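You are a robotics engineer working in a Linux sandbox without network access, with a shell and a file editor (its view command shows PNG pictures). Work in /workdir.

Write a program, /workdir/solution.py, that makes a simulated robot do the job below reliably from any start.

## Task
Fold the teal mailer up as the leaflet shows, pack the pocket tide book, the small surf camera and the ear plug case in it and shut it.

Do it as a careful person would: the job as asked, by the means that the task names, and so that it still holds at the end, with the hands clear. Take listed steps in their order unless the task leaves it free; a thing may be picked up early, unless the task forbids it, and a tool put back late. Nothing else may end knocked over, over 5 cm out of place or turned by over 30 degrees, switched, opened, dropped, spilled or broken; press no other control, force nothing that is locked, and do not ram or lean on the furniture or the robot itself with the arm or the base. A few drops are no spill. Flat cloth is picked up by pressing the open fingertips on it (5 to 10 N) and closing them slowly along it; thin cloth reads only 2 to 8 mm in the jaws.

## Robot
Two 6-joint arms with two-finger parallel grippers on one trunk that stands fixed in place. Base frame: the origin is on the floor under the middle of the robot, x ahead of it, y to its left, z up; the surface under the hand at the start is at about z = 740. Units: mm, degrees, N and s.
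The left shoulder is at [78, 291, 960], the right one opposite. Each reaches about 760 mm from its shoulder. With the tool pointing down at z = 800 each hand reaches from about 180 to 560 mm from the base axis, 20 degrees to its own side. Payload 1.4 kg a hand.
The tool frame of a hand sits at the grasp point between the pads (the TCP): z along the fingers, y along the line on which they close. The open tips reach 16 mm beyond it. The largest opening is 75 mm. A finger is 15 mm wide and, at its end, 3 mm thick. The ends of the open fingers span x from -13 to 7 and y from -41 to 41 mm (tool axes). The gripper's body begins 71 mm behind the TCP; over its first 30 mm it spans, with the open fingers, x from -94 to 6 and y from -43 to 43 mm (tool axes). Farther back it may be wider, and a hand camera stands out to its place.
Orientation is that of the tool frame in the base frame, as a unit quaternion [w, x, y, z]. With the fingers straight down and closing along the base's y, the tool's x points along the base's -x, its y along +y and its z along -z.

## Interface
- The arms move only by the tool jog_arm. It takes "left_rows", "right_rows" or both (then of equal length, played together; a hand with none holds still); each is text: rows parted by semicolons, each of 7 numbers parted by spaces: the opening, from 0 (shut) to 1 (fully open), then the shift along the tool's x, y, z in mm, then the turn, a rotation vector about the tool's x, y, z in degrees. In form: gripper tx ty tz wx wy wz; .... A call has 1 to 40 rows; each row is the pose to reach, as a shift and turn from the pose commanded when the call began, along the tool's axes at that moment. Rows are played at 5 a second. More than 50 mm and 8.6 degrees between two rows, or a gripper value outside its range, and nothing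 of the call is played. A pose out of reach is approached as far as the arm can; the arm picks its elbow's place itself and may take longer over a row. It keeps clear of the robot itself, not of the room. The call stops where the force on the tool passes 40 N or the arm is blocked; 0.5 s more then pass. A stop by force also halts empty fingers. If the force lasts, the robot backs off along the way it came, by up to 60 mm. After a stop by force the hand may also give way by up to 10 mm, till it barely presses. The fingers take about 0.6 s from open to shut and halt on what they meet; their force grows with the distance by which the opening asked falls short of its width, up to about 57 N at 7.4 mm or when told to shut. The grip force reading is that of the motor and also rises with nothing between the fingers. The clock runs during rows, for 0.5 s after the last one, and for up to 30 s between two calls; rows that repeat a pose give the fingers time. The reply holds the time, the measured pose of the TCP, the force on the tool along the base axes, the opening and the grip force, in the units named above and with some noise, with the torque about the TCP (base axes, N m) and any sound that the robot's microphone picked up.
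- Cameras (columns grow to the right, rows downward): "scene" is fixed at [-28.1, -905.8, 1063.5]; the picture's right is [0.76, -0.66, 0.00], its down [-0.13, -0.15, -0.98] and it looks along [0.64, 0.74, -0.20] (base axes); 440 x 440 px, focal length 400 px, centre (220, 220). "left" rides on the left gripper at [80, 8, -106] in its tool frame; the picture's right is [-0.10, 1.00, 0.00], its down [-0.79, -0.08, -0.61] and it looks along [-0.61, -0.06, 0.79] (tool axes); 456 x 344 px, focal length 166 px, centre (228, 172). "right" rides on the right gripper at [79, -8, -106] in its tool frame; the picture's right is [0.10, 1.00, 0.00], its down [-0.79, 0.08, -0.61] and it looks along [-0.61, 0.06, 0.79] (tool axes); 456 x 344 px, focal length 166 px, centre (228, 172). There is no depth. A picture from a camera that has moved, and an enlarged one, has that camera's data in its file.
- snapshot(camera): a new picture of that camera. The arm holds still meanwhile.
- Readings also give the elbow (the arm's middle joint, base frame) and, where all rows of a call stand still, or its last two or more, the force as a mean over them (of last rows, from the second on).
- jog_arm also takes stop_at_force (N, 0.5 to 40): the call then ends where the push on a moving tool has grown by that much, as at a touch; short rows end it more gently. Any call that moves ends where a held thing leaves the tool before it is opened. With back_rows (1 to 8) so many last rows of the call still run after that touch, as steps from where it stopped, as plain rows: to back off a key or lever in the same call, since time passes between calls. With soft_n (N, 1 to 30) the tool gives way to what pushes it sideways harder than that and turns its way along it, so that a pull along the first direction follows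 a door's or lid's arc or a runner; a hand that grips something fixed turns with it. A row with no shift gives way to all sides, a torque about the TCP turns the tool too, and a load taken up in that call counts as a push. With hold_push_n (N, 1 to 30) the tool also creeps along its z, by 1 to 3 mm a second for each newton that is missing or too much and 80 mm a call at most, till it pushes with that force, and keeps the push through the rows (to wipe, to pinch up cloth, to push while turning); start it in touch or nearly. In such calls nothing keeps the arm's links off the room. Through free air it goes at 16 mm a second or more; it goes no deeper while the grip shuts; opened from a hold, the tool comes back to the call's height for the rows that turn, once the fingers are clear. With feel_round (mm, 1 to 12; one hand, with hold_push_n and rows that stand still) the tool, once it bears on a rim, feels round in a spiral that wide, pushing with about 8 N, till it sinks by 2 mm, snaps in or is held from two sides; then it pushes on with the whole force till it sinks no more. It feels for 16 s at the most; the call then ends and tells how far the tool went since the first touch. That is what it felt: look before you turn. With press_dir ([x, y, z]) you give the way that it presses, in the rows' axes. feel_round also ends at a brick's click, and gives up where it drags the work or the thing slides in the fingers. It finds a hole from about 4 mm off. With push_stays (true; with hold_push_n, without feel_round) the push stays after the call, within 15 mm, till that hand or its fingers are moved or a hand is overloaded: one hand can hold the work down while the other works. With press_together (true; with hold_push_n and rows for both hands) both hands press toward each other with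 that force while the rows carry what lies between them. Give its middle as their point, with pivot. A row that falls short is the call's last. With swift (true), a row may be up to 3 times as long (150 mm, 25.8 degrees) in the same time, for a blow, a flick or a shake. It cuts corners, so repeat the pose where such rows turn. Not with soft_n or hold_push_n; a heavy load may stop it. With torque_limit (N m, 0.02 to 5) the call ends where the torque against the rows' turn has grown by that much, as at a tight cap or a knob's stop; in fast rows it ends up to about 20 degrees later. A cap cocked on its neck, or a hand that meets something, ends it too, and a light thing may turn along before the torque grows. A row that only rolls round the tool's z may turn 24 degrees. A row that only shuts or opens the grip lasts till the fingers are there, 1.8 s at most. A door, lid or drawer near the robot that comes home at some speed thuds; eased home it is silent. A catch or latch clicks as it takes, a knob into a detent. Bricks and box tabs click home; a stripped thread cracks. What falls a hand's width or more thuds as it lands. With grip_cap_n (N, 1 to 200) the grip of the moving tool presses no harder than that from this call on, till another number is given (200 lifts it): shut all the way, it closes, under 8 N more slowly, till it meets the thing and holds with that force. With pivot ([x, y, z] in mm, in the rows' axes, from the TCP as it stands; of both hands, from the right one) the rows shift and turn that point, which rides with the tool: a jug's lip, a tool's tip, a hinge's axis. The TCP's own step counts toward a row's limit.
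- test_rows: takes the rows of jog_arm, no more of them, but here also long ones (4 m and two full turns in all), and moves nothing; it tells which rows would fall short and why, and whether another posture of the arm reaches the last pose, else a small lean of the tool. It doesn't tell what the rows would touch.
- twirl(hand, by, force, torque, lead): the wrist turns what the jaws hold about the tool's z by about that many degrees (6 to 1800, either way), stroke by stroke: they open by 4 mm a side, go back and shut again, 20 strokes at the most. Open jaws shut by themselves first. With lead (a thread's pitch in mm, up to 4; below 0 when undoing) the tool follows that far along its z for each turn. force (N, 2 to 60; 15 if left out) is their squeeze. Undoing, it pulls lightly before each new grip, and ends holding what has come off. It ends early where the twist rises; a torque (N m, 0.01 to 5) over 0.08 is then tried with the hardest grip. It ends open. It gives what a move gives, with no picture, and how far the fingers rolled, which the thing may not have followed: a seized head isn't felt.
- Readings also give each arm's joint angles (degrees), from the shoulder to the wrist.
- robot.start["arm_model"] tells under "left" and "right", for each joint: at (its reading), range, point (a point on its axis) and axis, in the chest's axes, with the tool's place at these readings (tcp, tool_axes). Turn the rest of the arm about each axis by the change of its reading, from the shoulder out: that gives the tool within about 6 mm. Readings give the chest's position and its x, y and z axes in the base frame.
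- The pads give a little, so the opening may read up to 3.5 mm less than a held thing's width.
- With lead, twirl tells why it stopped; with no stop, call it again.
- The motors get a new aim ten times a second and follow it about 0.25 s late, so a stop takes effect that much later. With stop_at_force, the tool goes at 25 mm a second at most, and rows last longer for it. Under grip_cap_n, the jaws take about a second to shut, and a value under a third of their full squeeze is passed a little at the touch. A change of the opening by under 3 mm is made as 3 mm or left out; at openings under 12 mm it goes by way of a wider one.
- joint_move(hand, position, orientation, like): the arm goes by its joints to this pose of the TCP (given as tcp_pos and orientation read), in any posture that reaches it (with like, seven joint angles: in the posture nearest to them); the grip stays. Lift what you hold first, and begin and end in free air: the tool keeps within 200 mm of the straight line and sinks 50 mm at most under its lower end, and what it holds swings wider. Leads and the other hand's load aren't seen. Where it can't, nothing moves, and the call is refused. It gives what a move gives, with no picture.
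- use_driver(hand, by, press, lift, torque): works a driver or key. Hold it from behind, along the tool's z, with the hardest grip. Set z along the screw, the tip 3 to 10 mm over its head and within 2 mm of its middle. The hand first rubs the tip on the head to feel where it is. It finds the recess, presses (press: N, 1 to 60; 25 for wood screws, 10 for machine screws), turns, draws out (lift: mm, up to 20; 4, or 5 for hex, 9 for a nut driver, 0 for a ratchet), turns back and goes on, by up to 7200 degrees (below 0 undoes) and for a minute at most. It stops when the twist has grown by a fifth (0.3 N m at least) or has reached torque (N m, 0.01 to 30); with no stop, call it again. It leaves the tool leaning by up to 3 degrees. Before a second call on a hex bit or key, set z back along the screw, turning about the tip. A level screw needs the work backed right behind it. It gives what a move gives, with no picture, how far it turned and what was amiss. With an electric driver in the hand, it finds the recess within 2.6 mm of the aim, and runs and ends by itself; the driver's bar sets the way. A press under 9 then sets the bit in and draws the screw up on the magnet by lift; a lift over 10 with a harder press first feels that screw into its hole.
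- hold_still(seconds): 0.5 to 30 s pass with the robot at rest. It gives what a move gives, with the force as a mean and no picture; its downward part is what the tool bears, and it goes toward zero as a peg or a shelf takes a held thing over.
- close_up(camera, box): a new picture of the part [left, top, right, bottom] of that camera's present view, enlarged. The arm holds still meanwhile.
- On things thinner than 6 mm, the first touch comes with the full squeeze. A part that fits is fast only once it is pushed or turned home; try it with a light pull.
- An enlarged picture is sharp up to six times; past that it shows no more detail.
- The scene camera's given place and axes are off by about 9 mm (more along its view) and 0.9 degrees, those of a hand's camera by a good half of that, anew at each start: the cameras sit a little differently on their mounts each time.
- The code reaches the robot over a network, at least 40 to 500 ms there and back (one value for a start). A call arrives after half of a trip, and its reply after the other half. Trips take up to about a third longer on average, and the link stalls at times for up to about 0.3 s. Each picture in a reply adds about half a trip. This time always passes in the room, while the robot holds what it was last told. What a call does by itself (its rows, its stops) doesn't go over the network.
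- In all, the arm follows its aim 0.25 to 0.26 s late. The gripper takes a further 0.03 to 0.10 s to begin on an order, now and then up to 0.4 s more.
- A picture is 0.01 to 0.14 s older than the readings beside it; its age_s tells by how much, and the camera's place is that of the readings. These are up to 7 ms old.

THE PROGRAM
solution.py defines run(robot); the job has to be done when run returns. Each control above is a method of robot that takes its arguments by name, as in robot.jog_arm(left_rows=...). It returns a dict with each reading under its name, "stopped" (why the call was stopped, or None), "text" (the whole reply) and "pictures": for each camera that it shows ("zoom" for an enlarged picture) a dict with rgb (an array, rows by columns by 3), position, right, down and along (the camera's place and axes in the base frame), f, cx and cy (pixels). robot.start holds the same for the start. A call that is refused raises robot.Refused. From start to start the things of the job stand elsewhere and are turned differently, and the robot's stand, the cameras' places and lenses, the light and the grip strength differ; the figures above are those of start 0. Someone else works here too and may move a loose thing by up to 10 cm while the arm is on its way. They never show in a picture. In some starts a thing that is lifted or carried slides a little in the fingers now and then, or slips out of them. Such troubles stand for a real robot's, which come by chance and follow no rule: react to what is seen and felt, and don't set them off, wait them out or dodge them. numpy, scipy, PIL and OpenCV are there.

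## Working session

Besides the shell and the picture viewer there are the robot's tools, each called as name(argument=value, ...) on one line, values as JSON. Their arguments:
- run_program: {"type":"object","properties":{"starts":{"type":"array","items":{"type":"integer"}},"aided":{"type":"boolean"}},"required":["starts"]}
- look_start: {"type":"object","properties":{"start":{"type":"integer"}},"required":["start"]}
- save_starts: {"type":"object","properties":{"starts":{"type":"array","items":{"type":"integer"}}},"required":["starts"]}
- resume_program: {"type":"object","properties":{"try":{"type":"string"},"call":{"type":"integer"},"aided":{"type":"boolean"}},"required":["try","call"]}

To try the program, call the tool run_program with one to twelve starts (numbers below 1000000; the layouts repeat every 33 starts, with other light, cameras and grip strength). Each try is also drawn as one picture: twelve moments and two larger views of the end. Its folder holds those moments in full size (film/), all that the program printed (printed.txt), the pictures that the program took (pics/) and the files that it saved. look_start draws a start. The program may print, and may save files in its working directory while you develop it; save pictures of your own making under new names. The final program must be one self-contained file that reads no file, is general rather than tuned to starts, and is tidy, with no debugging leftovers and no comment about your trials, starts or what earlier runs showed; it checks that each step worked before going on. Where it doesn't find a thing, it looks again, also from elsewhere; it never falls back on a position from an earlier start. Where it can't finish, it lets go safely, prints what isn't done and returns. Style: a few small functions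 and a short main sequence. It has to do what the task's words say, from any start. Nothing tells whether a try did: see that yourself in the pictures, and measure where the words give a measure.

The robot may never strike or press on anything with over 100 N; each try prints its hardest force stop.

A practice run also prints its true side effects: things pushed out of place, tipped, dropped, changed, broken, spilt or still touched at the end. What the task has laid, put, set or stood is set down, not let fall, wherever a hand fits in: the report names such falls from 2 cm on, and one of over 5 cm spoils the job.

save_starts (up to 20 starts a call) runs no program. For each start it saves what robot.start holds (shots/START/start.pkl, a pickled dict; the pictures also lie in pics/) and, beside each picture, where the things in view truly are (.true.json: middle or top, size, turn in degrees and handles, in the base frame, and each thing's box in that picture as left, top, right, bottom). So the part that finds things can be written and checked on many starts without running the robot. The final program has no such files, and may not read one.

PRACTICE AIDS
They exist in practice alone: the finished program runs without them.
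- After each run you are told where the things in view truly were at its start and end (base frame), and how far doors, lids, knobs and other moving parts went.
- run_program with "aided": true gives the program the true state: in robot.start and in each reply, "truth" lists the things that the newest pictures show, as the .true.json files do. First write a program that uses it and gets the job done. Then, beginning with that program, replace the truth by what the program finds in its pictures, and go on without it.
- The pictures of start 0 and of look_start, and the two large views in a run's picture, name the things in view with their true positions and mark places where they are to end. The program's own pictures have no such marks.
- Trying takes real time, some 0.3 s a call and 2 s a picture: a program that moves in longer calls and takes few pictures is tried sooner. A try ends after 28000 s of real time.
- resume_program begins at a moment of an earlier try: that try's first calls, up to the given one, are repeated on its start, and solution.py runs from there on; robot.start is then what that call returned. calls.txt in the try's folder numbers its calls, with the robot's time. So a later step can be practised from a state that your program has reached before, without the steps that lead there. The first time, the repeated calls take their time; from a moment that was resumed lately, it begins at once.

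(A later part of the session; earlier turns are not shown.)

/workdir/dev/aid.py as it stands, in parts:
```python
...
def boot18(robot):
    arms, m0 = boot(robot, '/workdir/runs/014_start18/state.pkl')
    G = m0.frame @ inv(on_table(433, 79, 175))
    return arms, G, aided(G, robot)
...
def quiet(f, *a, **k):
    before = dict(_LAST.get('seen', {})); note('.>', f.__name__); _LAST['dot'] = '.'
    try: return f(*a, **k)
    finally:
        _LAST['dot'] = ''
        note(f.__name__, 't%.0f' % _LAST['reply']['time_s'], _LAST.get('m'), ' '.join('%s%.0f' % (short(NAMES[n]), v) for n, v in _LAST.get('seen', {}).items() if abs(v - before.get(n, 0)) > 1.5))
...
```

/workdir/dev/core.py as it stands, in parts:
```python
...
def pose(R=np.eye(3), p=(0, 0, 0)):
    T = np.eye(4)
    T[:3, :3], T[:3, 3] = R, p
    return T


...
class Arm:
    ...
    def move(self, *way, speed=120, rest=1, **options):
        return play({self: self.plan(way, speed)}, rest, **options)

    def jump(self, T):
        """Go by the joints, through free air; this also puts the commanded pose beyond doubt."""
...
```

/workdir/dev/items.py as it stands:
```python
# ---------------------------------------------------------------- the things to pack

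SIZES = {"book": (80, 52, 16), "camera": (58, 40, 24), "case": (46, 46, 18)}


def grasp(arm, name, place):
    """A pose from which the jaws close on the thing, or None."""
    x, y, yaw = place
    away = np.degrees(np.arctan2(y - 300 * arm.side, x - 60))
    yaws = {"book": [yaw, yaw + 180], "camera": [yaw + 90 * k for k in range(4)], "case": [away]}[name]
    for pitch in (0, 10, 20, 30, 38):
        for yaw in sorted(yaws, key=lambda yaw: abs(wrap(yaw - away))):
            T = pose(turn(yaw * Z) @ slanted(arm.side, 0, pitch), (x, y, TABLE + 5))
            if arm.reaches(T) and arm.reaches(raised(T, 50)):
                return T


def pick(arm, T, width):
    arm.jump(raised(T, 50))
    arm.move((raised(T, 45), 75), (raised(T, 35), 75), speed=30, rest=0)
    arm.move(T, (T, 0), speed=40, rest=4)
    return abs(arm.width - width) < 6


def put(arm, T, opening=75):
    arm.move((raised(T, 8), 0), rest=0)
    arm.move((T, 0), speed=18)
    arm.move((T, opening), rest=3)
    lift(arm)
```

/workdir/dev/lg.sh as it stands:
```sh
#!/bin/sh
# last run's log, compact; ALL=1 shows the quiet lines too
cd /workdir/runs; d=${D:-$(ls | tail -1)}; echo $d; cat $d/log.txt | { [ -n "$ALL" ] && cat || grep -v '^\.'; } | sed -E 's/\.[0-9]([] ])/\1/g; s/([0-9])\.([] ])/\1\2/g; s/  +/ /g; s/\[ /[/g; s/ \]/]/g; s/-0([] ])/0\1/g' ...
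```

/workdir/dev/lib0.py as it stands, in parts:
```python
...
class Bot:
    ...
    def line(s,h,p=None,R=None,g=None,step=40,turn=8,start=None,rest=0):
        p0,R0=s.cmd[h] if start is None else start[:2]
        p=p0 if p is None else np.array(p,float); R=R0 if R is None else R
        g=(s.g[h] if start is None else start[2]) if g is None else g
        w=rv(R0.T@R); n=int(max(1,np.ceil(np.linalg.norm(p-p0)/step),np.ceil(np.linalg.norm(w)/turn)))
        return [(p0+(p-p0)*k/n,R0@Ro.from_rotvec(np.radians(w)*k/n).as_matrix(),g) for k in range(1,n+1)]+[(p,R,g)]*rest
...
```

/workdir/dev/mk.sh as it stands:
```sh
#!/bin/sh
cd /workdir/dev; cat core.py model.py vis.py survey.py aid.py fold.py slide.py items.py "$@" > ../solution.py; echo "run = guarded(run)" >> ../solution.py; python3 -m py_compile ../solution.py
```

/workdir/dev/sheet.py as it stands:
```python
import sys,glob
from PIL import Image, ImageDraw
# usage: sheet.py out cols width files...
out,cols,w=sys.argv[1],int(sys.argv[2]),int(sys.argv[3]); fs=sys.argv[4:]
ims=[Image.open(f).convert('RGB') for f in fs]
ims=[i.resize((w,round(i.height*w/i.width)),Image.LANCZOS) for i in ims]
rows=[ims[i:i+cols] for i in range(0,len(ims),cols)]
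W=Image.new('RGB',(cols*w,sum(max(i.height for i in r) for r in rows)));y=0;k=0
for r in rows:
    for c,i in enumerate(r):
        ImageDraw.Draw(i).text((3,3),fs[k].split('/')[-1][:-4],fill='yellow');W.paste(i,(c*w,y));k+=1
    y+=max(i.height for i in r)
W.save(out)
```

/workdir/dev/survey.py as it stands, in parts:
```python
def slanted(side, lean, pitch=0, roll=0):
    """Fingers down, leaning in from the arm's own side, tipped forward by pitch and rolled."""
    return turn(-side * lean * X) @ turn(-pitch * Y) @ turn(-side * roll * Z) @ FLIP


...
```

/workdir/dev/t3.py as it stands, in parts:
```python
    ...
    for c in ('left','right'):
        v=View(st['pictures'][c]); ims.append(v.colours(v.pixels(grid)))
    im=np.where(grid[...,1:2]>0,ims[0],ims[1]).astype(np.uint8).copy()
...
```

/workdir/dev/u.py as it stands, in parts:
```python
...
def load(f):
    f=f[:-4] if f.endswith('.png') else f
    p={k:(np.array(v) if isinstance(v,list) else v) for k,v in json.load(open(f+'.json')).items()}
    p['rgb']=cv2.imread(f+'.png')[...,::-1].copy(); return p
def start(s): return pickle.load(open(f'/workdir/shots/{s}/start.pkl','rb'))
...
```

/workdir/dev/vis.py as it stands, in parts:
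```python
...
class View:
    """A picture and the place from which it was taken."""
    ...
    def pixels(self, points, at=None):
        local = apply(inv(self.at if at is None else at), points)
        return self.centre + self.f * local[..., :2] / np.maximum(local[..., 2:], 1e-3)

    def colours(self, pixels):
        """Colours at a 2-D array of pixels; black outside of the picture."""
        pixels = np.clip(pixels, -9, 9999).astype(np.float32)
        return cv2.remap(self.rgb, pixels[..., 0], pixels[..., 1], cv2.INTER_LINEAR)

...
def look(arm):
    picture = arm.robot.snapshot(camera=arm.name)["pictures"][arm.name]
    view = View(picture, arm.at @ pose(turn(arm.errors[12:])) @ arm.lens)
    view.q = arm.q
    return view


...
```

View /workdir/v/a.png

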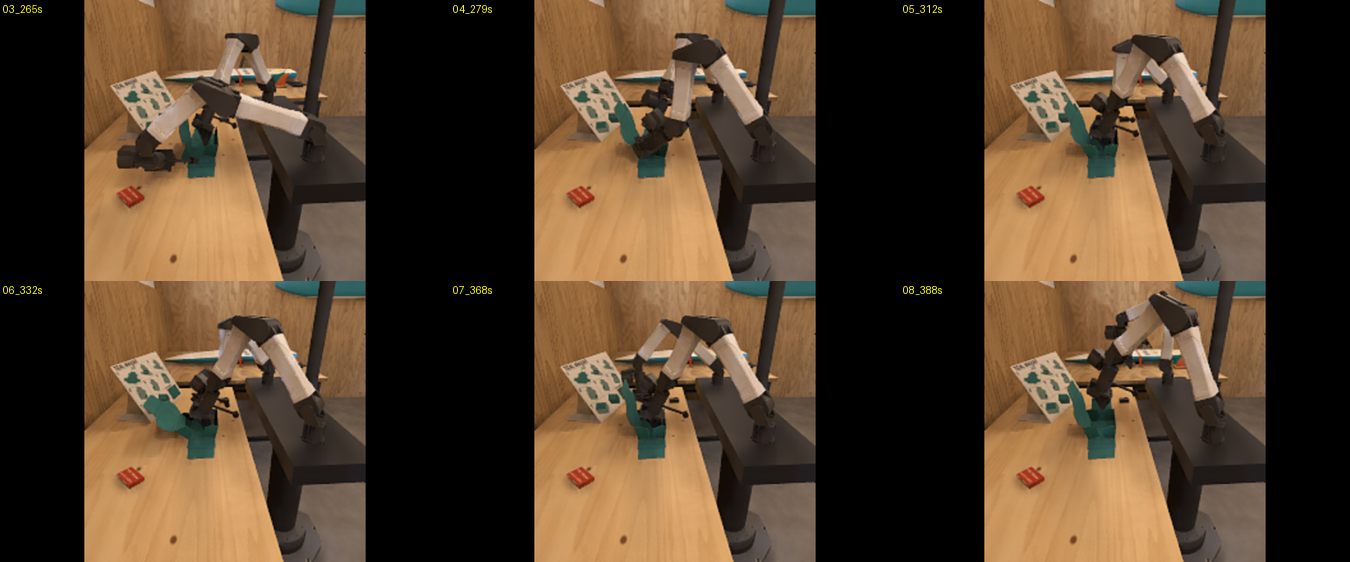

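```bash
cd /workdir/dev; cat > t8.py <<'E'
from off import *
import pickle
tiles=[]
for n in range(33):
    d=pickle.load(open(f'/workdir/shots/{n}/start.pkl','rb'))
    v=View(d['pictures']['right'])
    step=4
    g=np.stack(np.meshgrid(np.arange(850,150,-step),np.arange(100,-650,-step),[740],indexing='ij'),-1)[:,:,0]
    im=v.colours(v.pixels(g)).astype(np.uint8).copy()
    for x in (400,500,600,700): cv2.line(im,(0,(850-x)//step),(200,(850-x)//step),(0,0,255),1)
    for y in (0,-200,-400): cv2.line(im,((100-y)//step,0),((100-y)//step,200),(0,0,255),1)
    cv2.putText(im,str(n),(2,14),0,.5,(255,0,0),2)
    tiles.append(im)
tiles+=[tiles[0]*0]*2
cv2.imwrite('/workdir/v/a.png',np.vstack([np.hstack(tiles[i:i+7]) for i in range(0,35,7)])[...,::-1])
E
python3 t8.py
```

```text
(no output)
```

View /workdir/v/a.png

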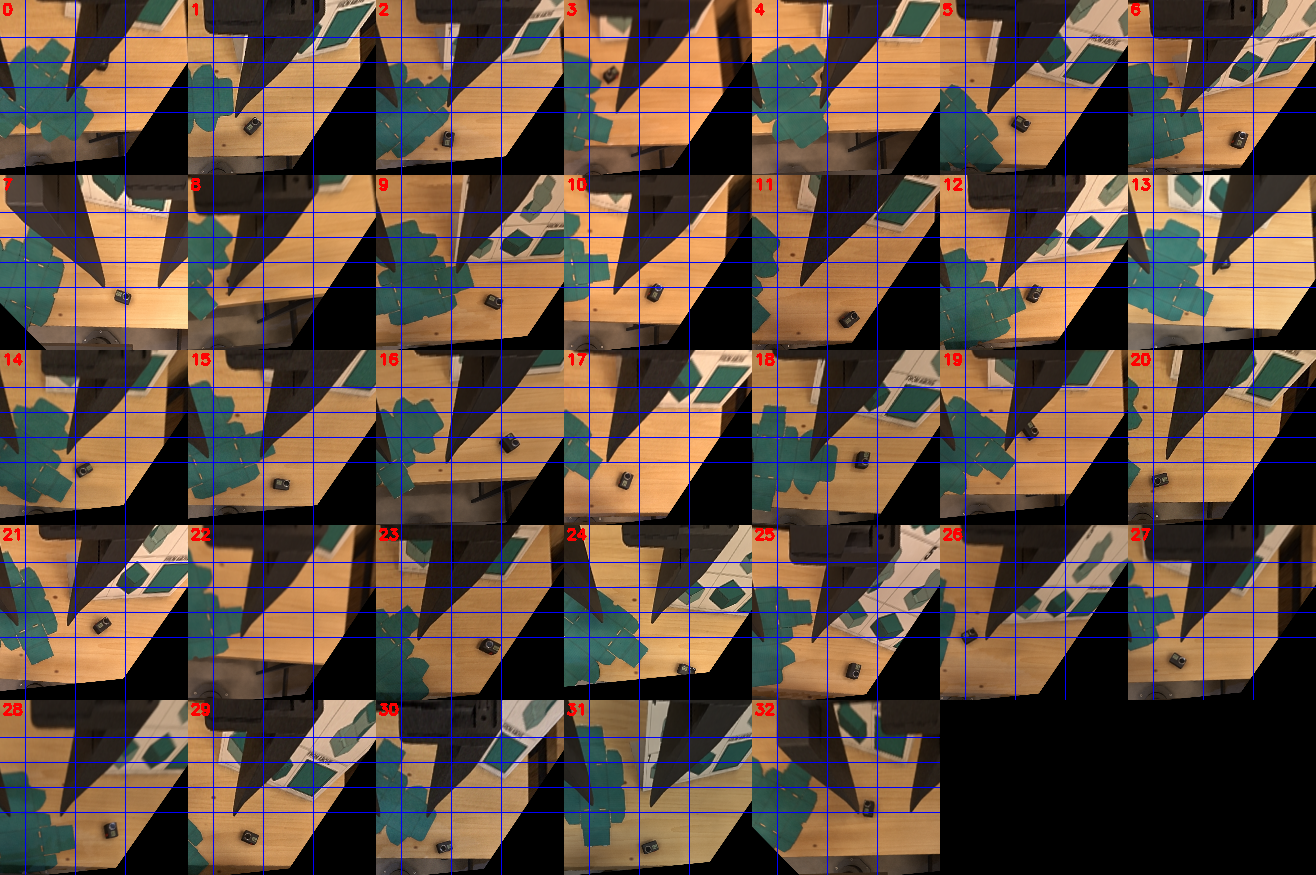

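```bash
cd /workdir/dev; cat > e25.py <<'E'
def run(robot):
    arms, G, m = boot18(robot); L, R = arms
    quiet(park, L); quiet(park, R); look(R)
    R.jump(pose(slanted(-1, 0, 0), (380, -250, 960))); look(R)
    R.jump(pose(slanted(-1, 0, 60), (520, -300, 840))); look(R)
    R.opening = 0
    for x in range(540, 701, 20):
        R.move(pose(slanted(-1, 0, 60), (x, -300, 840)), speed=30)
        if np.linalg.norm((R.at - R.aim)[:3, 3]) > 15: break
    look(R)
    R.move(pose(slanted(-1, 0, 60), (520, -300, 840)))
E
./mk.sh e25.py
```

```text
(no output)
```

resume_program(try="014_start18", call=1, aided=true)

```text
start 18: the program ran to its end; ended at 25 s after 19 calls; force stops 0; side effects: none; picture: runs/060_start18/film.png
truly, at the start (base frame, mm): teal mailer middle [433.0, 79.0, 741.0], turned 175.0 degrees; pocket tide book middle [633.0, 312.0, 748.0], turned 135.0 degrees; teal mailer inside top [432.0, 75.0, 743.0], turned 175.0 degrees; small surf camera middle [420.0, -291.0, 752.0], turned 172.0 degrees; ear plug case middle [297.0, 305.0, 749.0], turned -176.0 degrees; teal mailer right back ear middle [315.0, 4.0, 741.0], turned to 0.0 degrees (shut 90.0, open 0.0); teal mailer right lid wing middle [316.0, -82.0, 741.0], turned to 0.0 degrees (shut 90.0, open 0.0); teal mailer right wall top middle [276.0, 92.0, 741.0], turned to -0.0 degrees (shut 90.0, open 0.0); teal mailer right inner wall middle [242.0, 95.0, 741.0], turned to -0.0 degrees (shut 90.0, open 0.0); teal mailer right outer wall middle [311.0, 89.0, 741.0], turned to -0.0 degrees (shut 90.0, open 0.0); teal mailer right front ear middle [329.0, 172.0, 741.0], turned to -0.0 degrees (shut 90.0, open 0.0); teal mailer back wall middle [426.0, -7.0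, 741.0], turned to -0.0 degrees (shut 90.0, open 0.0); teal mailer lid middle [418.0, -90.0, 741.0], turned to -0.0 degrees (shut 90.0, open 0.0); teal mailer front wall middle [440.0, 164.0, 741.0], turned to 0.0 degrees (shut 90.0, open 0.0); teal mailer tuck flap middle [412.0, -170.0, 741.0], turned to -0.0 degrees (shut 90.0, open 0.0); teal mailer left lid wing middle [521.0, -99.0, 741.0], turned to 0.0 degrees (shut 90.0, open 0.0)
truly, at the end (base frame, mm): teal mailer middle [433.0, 79.0, 741.0], turned 175.0 degrees; pocket tide book middle [633.0, 312.0, 748.0], turned 135.0 degrees; teal mailer inside top [432.0, 75.0, 743.0], turned 175.0 degrees; small surf camera middle [420.0, -291.0, 752.0], turned 172.0 degrees; ear plug case middle [297.0, 305.0, 749.0], turned -176.0 degrees; teal mailer tuck flap middle [412.0, -170.0, 741.0], turned to -0.0 degrees (shut 90.0, open 0.0); leaflet middle [721.0, -313.0, 873.0], turned -106.0 degrees; teal mailer left lid wing middle [521.0, -99.0, 741.0], turned to 0.0 degrees (shut 90.0, open 0.0); teal mailer lid middle [418.0, -90.0, 741.0], turned to -0.0 degrees (shut 90.0, open 0.0); teal mailer right front ear middle [329.0, 172.0, 741.0], turned to -0.0 degrees (shut 90.0, open 0.0); teal mailer right lid wing middle [316.0, -82.0, 741.0], turned to 0.0 degrees (shut 90.0, open 0.0); teal mailer left back ear middle [537.0, -14.0, 741.0], turned to 0.0 degrees (shut 90.0, open 0.0); teal mailer back wall middle [426.0, -7.0, 741.0], turned to -0.0 degrees (shut 90.0, open 0.0); teal mailer front wall middle [440.0, 164.0, 741.0], turned to 0.0 degrees (shut 90.0, open 0.0); teal mailer right inner wall middle [242.0, 95.0, 741.0], turned to -0.0 degrees (shut 90.0, open 0.0); teal mailer right wall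 top middle [276.0, 92.0, 741.0], turned to -0.0 degrees (shut 90.0, open 0.0)
truly, parts that move: teal mailer right back ear turns from 90 (shut) to 0 (open) degrees: 0 at the start, 0 to 0 on the way, 0 at the end; teal mailer right lid wing turns from 90 (shut) to 0 (open) degrees: 0 at the start, 0 to 0 on the way, 0 at the end; teal mailer right wall top turns from 90 (shut) to 0 (open) degrees: -0 at the start, -0 to -0 on the way, -0 at the end; teal mailer right inner wall turns from 90 (shut) to 0 (open) degrees: -0 at the start, -0 to -0 on the way, -0 at the end; teal mailer right outer wall turns from 90 (shut) to 0 (open) degrees: -0 at the start, -0 to -0 on the way, -0 at the end; teal mailer right front ear turns from 90 (shut) to 0 (open) degrees: -0 at the start, -0 to -0 on the way, -0 at the end; teal mailer back wall turns from 90 (shut) to 0 (open) degrees: -0 at the start, -0 to -0 on the way, -0 at the end; teal mailer lid turns from 90 (shut) to 0 (open) degrees: -0 at the start, -0 to -0 on the way, -0 at the end
```

```bash
cd /workdir/dev; ./lg.sh 20;  cd ../runs/$(ls ../runs | tail -1)/pics; python3 ../../../dev/sheet.py /workdir/v/a.png 3 450 *right.png
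```

```text
060_start18
park t2 [433 79 175 0] 
park t4 [433 79 175 0] 
t6 r[378 -250 961] e[-1 0 1] F[-5 -1 -2] w75
t7 r[521 -296 839] e[1 3 -1] F[3 0 -1] w75
t9 r[539 -297 837] e[0 2 -2] F[-3 0 1] w0
t11 r[559 -297 837] e[0 2 -2] F[-3 0 1] w0
t13 r[578 -297 838] e[-1 2 -1] F[-4 1 1] w0
t14 r[599 -297 837] e[0 2 -2] F[-4 0 1] w0
t16 r[619 -297 838] e[-1 2 -1] F[-3 1 1] w0
t18 r[638 -297 837] e[-1 2 -2] F[-4 0 0] w0
t19 r[659 -299 838] e[0 0 -1] F[-3 0 1] w0
t21 r[678 -299 838] e[-1 0 -1] F[-5 0 2] w0
t22 r[700 -299 842] e[0 0 2] F[-4 0 1] w0
t25 r[519 -299 840] e[0 0 0] F[2 0 0] w0
```

```bash
cd /workdir; ls dev; wc -l dev/*.py | tail -50
```

```text
aid.py
aid0.py
an1.py
an2.py
an3.py
cal.pkl
core.py
e1.py
e10.py
e11.py
e12.py
e13.py
e14.py
e15.py
e16.py
e17.py
e18.py
e19.py
e2.py
e20.py
e21.py
e22.py
e23.py
e24.py
e25.py
e3.py
e4.py
e5.py
e6.py
e7.py
e8.py
e9.py
fit0.py
fold.py
items.py
lg.sh
lib0.py
mk.sh
model.py
off.py
sheet.py
slide.py
survey.py
t1.py
t2.py
t3.py
t4.py
t5.py
t6.py
t7.py
t8.py
u.py
vis.py
   13 dev/aid0.py
   24 dev/an1.py
   18 dev/an2.py
   29 dev/an3.py
  242 dev/core.py
   29 dev/e1.py
   13 dev/e10.py
   36 dev/e11.py
   23 dev/e12.py
   20 dev/e13.py
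   27 dev/e14.py
   29 dev/e15.py
   37 dev/e16.py
   13 dev/e17.py
   17 dev/e18.py
   35 dev/e19.py
   18 dev/e2.py
   13 dev/e20.py
   24 dev/e21.py
   18 dev/e22.py
   19 dev/e23.py
   21 dev/e24.py
   11 dev/e25.py
   16 dev/e3.py
   36 dev/e4.py
   23 dev/e5.py
   29 dev/e6.py
   20 dev/e7.py
   24 dev/e8.py
   32 dev/e9.py
   71 dev/fit0.py
  173 dev/fold.py
   31 dev/items.py
   74 dev/lib0.py
   88 dev/model.py
   76 dev/off.py
   13 dev/sheet.py
   70 dev/slide.py
   38 dev/survey.py
   12 dev/t1.py
   16 dev/t2.py
   18 dev/t3.py
   10 dev/t4.py
   11 dev/t5.py
   25 dev/t6.py
    8 dev/t7.py
   15 dev/t8.py
   14 dev/u.py
  166 dev/vis.py
 1931 total
```

View /workdir/v/a.png

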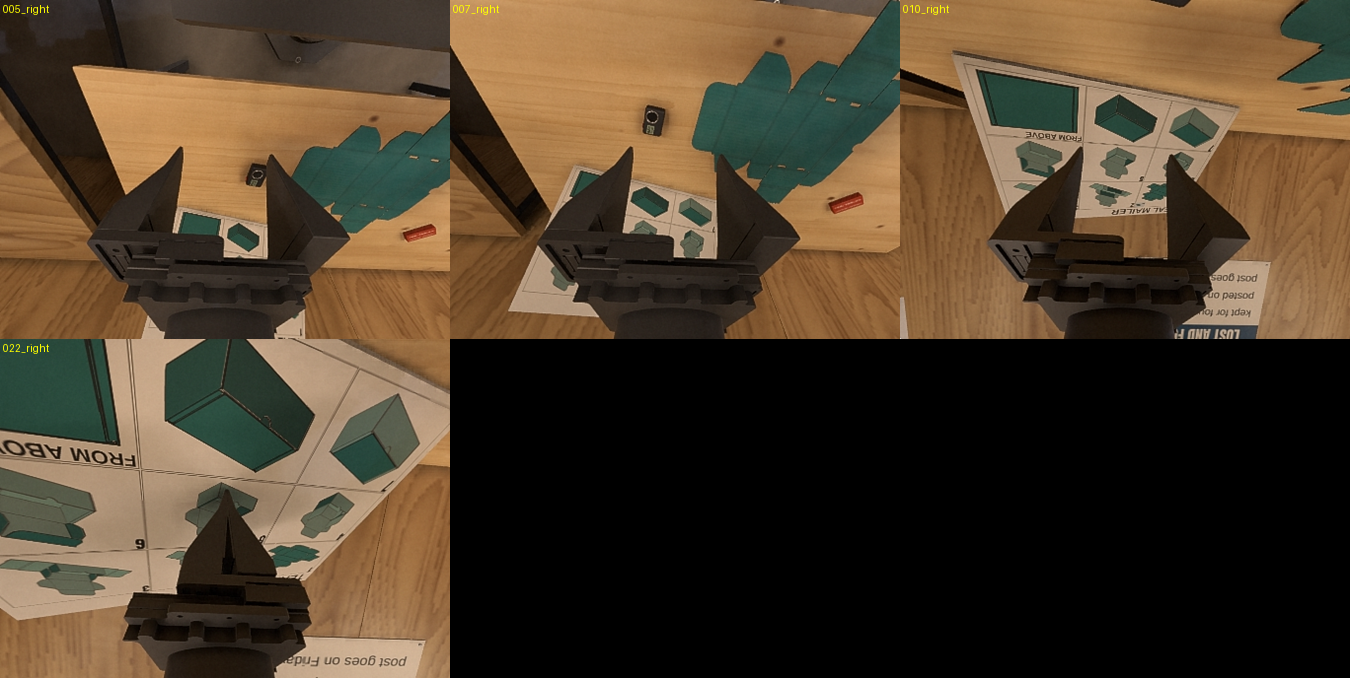

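```bash
cd /workdir/dev; cat core.py model.py
```

```text
import re

import numpy as np
import cv2
from scipy.optimize import least_squares
from scipy.spatial.transform import Rotation

TABLE = 740.0
X, Y, Z = np.eye(3)
FLIP = np.diag([-1.0, 1.0, -1.0])
TIP = np.array([2.0, 0.0, 16.0])                      # middle of the fingers' ends, tool frame
LOW = np.array([-148, -88, 2, -88, 2, -118.0])
HIGH = np.array([173, 118, 175, 88, 178, 118.0])
STIFFNESS = np.array([80, 80, 80, 10, 10, 10.0])      # N m / rad
FRICTION = np.array([0.27, 0.95, 0.55, 0.45, 0.6, 0.45])  # degrees by which a moving joint trails
HULL = np.array([(x, y, z) for y in (-43, 43) for x, z in ((4, 0), (-96, -87), (4, -87), (-96, -180), (4, -180))]
                + [(100, y, z) for y in (-25, 25) for z in (-105, -150)])  # corners of the hand and its camera


class Trouble(Exception):
    """A step did not work."""


# ---------------------------------------------------------------- geometry

def vec(*values):
    return np.array(values, float)


def unit(v):
    return v / np.linalg.norm(v)


def turn(rotvec):
    """Rotation matrix of a rotation vector in degrees."""
    return cv2.Rodrigues(np.radians(np.asarray(rotvec, float)))[0]


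def turn_of(R):
    return np.degrees(Rotation.from_matrix(R).as_rotvec())


def pose(R=np.eye(3), p=(0, 0, 0)):
    T = np.eye(4)
    T[:3, :3], T[:3, 3] = R, p
    return T


def small(x):
    """Pose of a shift and a rotation vector."""
    return pose(turn(x[3:6]), x[:3])


def inv(T):
    return pose(T[:3, :3].T, -T[:3, :3].T @ T[:3, 3])


def apply(T, points):
    return np.asarray(points, float) @ T[:3, :3].T + T[:3, 3]


def yaw_of(T):
    return np.degrees(np.arctan2(T[1, 0], T[0, 0]))


def wrap(degrees):
    return (degrees + 180) % 360 - 180


def on_table(x, y, yaw):
    return pose(turn(yaw * Z), (x, y, TABLE))


def forward(side, q):
    """Pose of the fingers' ends, and the joints' points and axes."""
    R, p = np.eye(3), vec(60, 300 * side, 960)
    points, axes = [], []
    for axis, angle, link in zip((-side * Z, Y, Y, Y, side * X, side * Z), q - vec(0, 0, 90, 90, 90, 0),
                                 ((20, 0, 0), (0, 0, 264), (245, 0, 60), (0, 0, -74), (0, 0, 0), (-44, 0, -166.3))):
        points.append(p)
        axes.append(R @ axis)
        R = R @ turn(axis * angle)
        p = p + R @ link
    return pose(R @ FLIP, p + R @ FLIP @ TIP), np.array(points), np.array(axes)


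def inverse(side, T):
    """Joint angles for a pose of the fingers' ends; NaN where it is too far."""
    w = apply(T, -TIP - (44, 0, 166.3)) - (60, 300 * side, 960)
    swing = np.arctan2(w[1], w[0])
    pitch, tilt, roll = Rotation.from_matrix(turn(-np.degrees(swing) * Z) @ T[:3, :3] @ FLIP).as_euler("YXZ")
    r, z = np.hypot(w[0], w[1]) - 20 + 74 * np.sin(pitch), w[2] + 74 * np.cos(pitch)
    span, upper, fore = np.hypot(r, z), 264, np.hypot(245, 60)
    if not 100 < span < upper + fore:
        return np.full(6, np.nan)
    shoulder = np.arctan2(r, z) - np.arccos((upper ** 2 + span ** 2 - fore ** 2) / (2 * upper * span))
    elbow = np.pi - np.arccos((upper ** 2 + fore ** 2 - span ** 2) / (2 * upper * fore)) + np.arctan2(60, 245)
    return np.degrees([-side * swing, shoulder, elbow, pitch - shoulder - elbow + np.pi,
                       side * tilt + np.pi / 2, side * roll])


def between(A, B, share):
    R = A[:3, :3] @ turn(share * turn_of(A[:3, :3].T @ B[:3, :3]))
    return pose(R, A[:3, 3] + share * (B[:3, 3] - A[:3, 3]))


# ---------------------------------------------------------------- arms

class Arm:
    """One arm, moved in true coordinates: its calibration, friction and give are allowed for."""

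    def __init__(self, robot, name):
        self.robot, self.name, self.side = robot, name, 1 if name == "left" else -1
        self.errors = np.zeros(15)          # joint offsets, base shift and turn, camera turn
        self.lens = None                    # the camera's pose in the frame of the fingers' ends
        self.read(robot.start)
        self.sent = self.sensed
        self.aim, self.opening = self.at, self.width
        self.force, self.drag = np.zeros(3), np.zeros(6)
        self.carrying = False
        self.bearing = np.zeros(3)          # where on the hand the force acts

    def read(self, reply):
        w, x, y, z = reply[self.name + "_orientation"]
        self.sensed = pose(Rotation.from_quat([x, y, z, w]).as_matrix(), reply[self.name + "_tcp_pos"]) @ pose(p=TIP)
        self.q = inverse(self.side, self.sensed)
        self.width = reply[self.name + "_grip_width"]

    def true_pose(self, q, errors):
        return self.mount(errors) @ forward(self.side, q + errors[:6])[0]

    def mount(self, errors):
        foot = pose(p=(60, 300 * self.side, 900))
        return foot @ small(errors[6:12]) @ inv(foot)

    @property
    def at(self):
        return self.true_pose(self.q, self.errors)

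    def joints(self, T):
        return inverse(self.side, inv(self.mount(self.errors)) @ T) - self.errors[:6]

    def reaches(self, T, spare=5):
        q, hull = self.joints(T), apply(T, HULL)
        on_body = (hull[:, 0] < 185) & (hull[:, 2] < 860) & (np.abs(hull[:, 1]) < 470)
        return bool(np.all((q > LOW + spare) & (q < HIGH - spare)) and q[2] > 32 and not on_body.any())

    def within(self, T):
        """The pose, tilted about the fingers' ends as far as the arm needs to get there."""
        across = unit(np.cross(Z, T[:3, 3] - (60, 300 * self.side, 0)))
        for angle in sorted(range(-40, 41, 2), key=abs):
            for axis in (T[:3, 1], across):
                tilted = pose(turn(angle * axis) @ T[:3, :3], T[:3, 3])
                if self.reaches(tilted):
                    return tilted
        raise Trouble(f"the {self.name} hand cannot reach {T[:3, 3].round()}")

    def command(self, T, force, before):
        """The pose to command so that the fingers' ends come to T and push with this force."""
        q = self.joints(T)
        if np.isnan(q).any():
            raise Trouble(f"the {self.name} hand cannot reach {T[:3, 3].round()}")
        self.drag = np.clip(self.drag + np.nan_to_num(q - self.joints(before)) / 0.25, -1, 1)
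        tool, points, axes = forward(self.side, q)
        torque = np.cross(axes, apply(tool, self.bearing) - points) @ force / 1000
        return forward(self.side, q + np.degrees(torque / STIFFNESS) + FRICTION * self.drag)[0]

    def plan(self, way, speed):
        """Commanded poses and openings, row by row, along way points (pose, opening, force)."""
        rows = []
        for point in way:
            T, opening, force = (tuple(point) + (None, None))[:3] if isinstance(point, tuple) else (point, None, None)
            opening = self.opening if opening is None else opening
            force = np.zeros(3) if force is None else np.asarray(force, float)
            T, A, F, before = self.within(T), self.aim, self.force, self.aim
            travel = np.linalg.norm(T[:3, 3] - A[:3, 3] + (force - F) * (2, 2, 1.2))
            twist = np.linalg.norm(turn_of(A[:3, :3].T @ T[:3, :3]))
            count = int(np.ceil(max(travel / (speed / 5), twist / (speed / 12), (twist + 1.4 * np.linalg.norm(force - F)) / 5, 1)))
            for k in range(1, count + 1):
                step = between(A, T, k / count)
                rows.append((self.command(step, F + (force - F) * k / count, before), opening))
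                before = step
            self.aim, self.opening, self.force = T, opening, force
        return rows

    def text(self, rows):
        back = inv(self.sent @ pose(p=-TIP))
        steps = [(back @ T @ pose(p=-TIP), opening) for T, opening in rows]
        return "; ".join(" ".join(f"{v:.3f}" for v in (min(opening / 75, 1), *T[:3, 3], *turn_of(T[:3, :3])))
                         for T, opening in steps)

    def move(self, *way, speed=120, rest=1, **options):
        return play({self: self.plan(way, speed)}, rest, **options)

    def jump(self, T):
        """Go by the joints, through free air; this also puts the commanded pose beyond doubt."""
        self.force, self.drag = np.zeros(3), np.zeros(6)
        T = self.within(T)
        q = self.joints(T)
        sent = forward(self.side, q)[0]
        x, y, z, w = Rotation.from_matrix(sent[:3, :3]).as_quat()
        reply = self.robot.joint_move(hand=self.name, position=apply(sent, -TIP).tolist(), orientation=[w, x, y, z],
                                      like=np.insert(q, 2, 0).tolist())
        self.sent, self.aim = sent, T
        self.read(reply)
        watch(reply, [self])


def play(plans, rest=1, **options):
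    """Play the planned rows of one or both arms together."""
    count = max(len(rows) for rows in plans.values()) + rest
    plans = {arm: rows + rows[-1:] * (count - len(rows)) for arm, rows in plans.items()}
    first = next(iter(plans))
    for _ in range(20):
        reply = first.robot.jog_arm(**{arm.name + "_rows": arm.text(rows[:40]) for arm, rows in plans.items()}, **options)
        for arm in (first, first.other):
            arm.read(reply)
        stop = reply["stopped"] or ""
        if "left the tool" in stop and not first.carrying:      # the card sprang out of the jaws: go on from there
            done = int(re.search(r"row (\d+)", stop)[1]) - 1
            for arm, rows in plans.items():
                arm.sent = arm.sensed
                plans[arm] = [(between(arm.sent, rows[done][0], share), rows[done][1]) for share in (0.35, 0.7)] + rows[done:]
        elif stop or "out of reach" in reply["text"]:
            for arm in (first, first.other):
                arm.sent, arm.aim, arm.force = arm.sensed, arm.at, np.zeros(3)
            raise Trouble(f"a move was stopped: {stop or 'out of reach'}") from watch(reply, list(plans))
        else:
            for arm, rows in plans.items():
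                arm.sent, plans[arm] = rows[:40][-1][0], rows[40:]
        watch(reply, list(plans))
        if not plans[first]:
            return reply
    raise Trouble("a move was stopped again and again")


def both_arms(robot):
    left, right = Arm(robot, "left"), Arm(robot, "right")
    left.other, right.other = right, left
    return left, right


# ---------------------------------------------------------------- the mailer

BOARD = 2.8


def box(x0, x1, y0, y1):
    return [(x0, y0), (x1, y0), (x1, y1), (x0, y1)]


def panels():
    """Each panel's parent, a point on its crease, the way it extends from there, and its outline.

    The mailer's frame lies under the middle of its floor: x to its right, y toward the lid."""
    tuck = [(75, 221.7), (75, 258), (72, 269), (65, 276), (55, 279)]
    table = {"floor": (None, (0, 0), X, box(-90.7, 90.7, -54, 54)),
             "front": ("floor", (0, -54), -Y, box(-87.4, 87.4, -117, -54)),
             "back": ("floor", (0, 54), Y, box(-87.4, 87.4, 54, 117)),
             "lid": ("back", (0, 117), Y, box(-80.5, 80.5, 117, 221.7)),
             "tuck": ("lid", (0, 221.7), Y, tuck + [(-x, y) for x, y in tuck[::-1]])}
    ear = vec((87.4, 57.5), (133, 57.5), (136, 60), (136, 100), (111, 113.5), (87.4, 115))
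    wing = vec((80, 118), (92, 121), (105, 130), (118, 144), (131, 163), (131, 196), (80, 213))
    inner = vec((160.5, -51), (222.5, -49), (222.5, 49), (160.5, 51))
    for s in (1, -1):
        for name, parent, crease, shape in (("front ear", "front", 87.4, ear * (1, -1)), ("back ear", "back", 87.4, ear),
                                            ("wing", "lid", 79.6, wing), ("outer", "floor", 90.7, box(90.7, 153.8, -56, 56)),
                                            ("top", ("outer", s), 153.8, box(153.8, 160.5, -52, 52)),
                                            ("inner", ("top", s), 160.5, inner)):
            table[name, s] = (parent, (s * crease, 0), s * X, np.asarray(shape) * (s, 1))
    return {name: (parent, vec(*at, BOARD / 2), way, np.c_[shape, np.full(len(shape), BOARD / 2)])
            for name, (parent, at, way, shape) in table.items()}


PANELS = panels()
CREASES = [name for name in PANELS if name != "floor"]


class Mailer:
    """Where the mailer lies and how far each crease is folded."""

    def __init__(self, x, y, yaw):
        self.state = {"x": x, "y": y, "yaw": yaw, **{name: 0.0 for name in CREASES}}

    def __getitem__(self, name):
        return self.state[name]

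    def but(self, changes):
        other = Mailer(0, 0, 0)
        other.state = {**self.state, **changes}
        return other

    @property
    def frame(self):
        return on_table(self["x"], self["y"], self["yaw"])

    def poses(self):
        """For each panel, the pose that takes its points on the flat blank to where they are now."""
        poses = {"floor": self.frame}
        for name in CREASES:
            parent, at, way, _ = PANELS[name]
            R = turn(self[name] * vec(way[1], -way[0], 0))
            poses[name] = poses[parent] @ pose(R, at - R @ at)
        return poses

    def shapes(self):
        return {name: apply(T, PANELS[name][3]) for name, T in self.poses().items()}


def rim_points(step=6):
    """Points along the edges of all panels: their panel, place and the edge's direction."""
    owners, points, ways = [], [], []
    for index, (_, _, _, shape) in enumerate(PANELS.values()):
        for a, b in zip(shape, np.roll(shape, -1, 0)):
            count = int(np.linalg.norm(b - a) / step)
            for k in range(count):
                owners.append(index)
                points.append(a + (b - a) * (k + 0.5) / count)
                ways.append(unit(b - a))
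    return np.array(owners), np.array(points), np.array(ways)


RIM_OWNER, RIM, RIM_WAY = rim_points()


def rim(mailer, points=RIM):
    T = np.array(list(mailer.poses().values()))[RIM_OWNER]
    return np.einsum("nij,nj->ni", T[:, :3, :3], points) + T[:, :3, 3]
```

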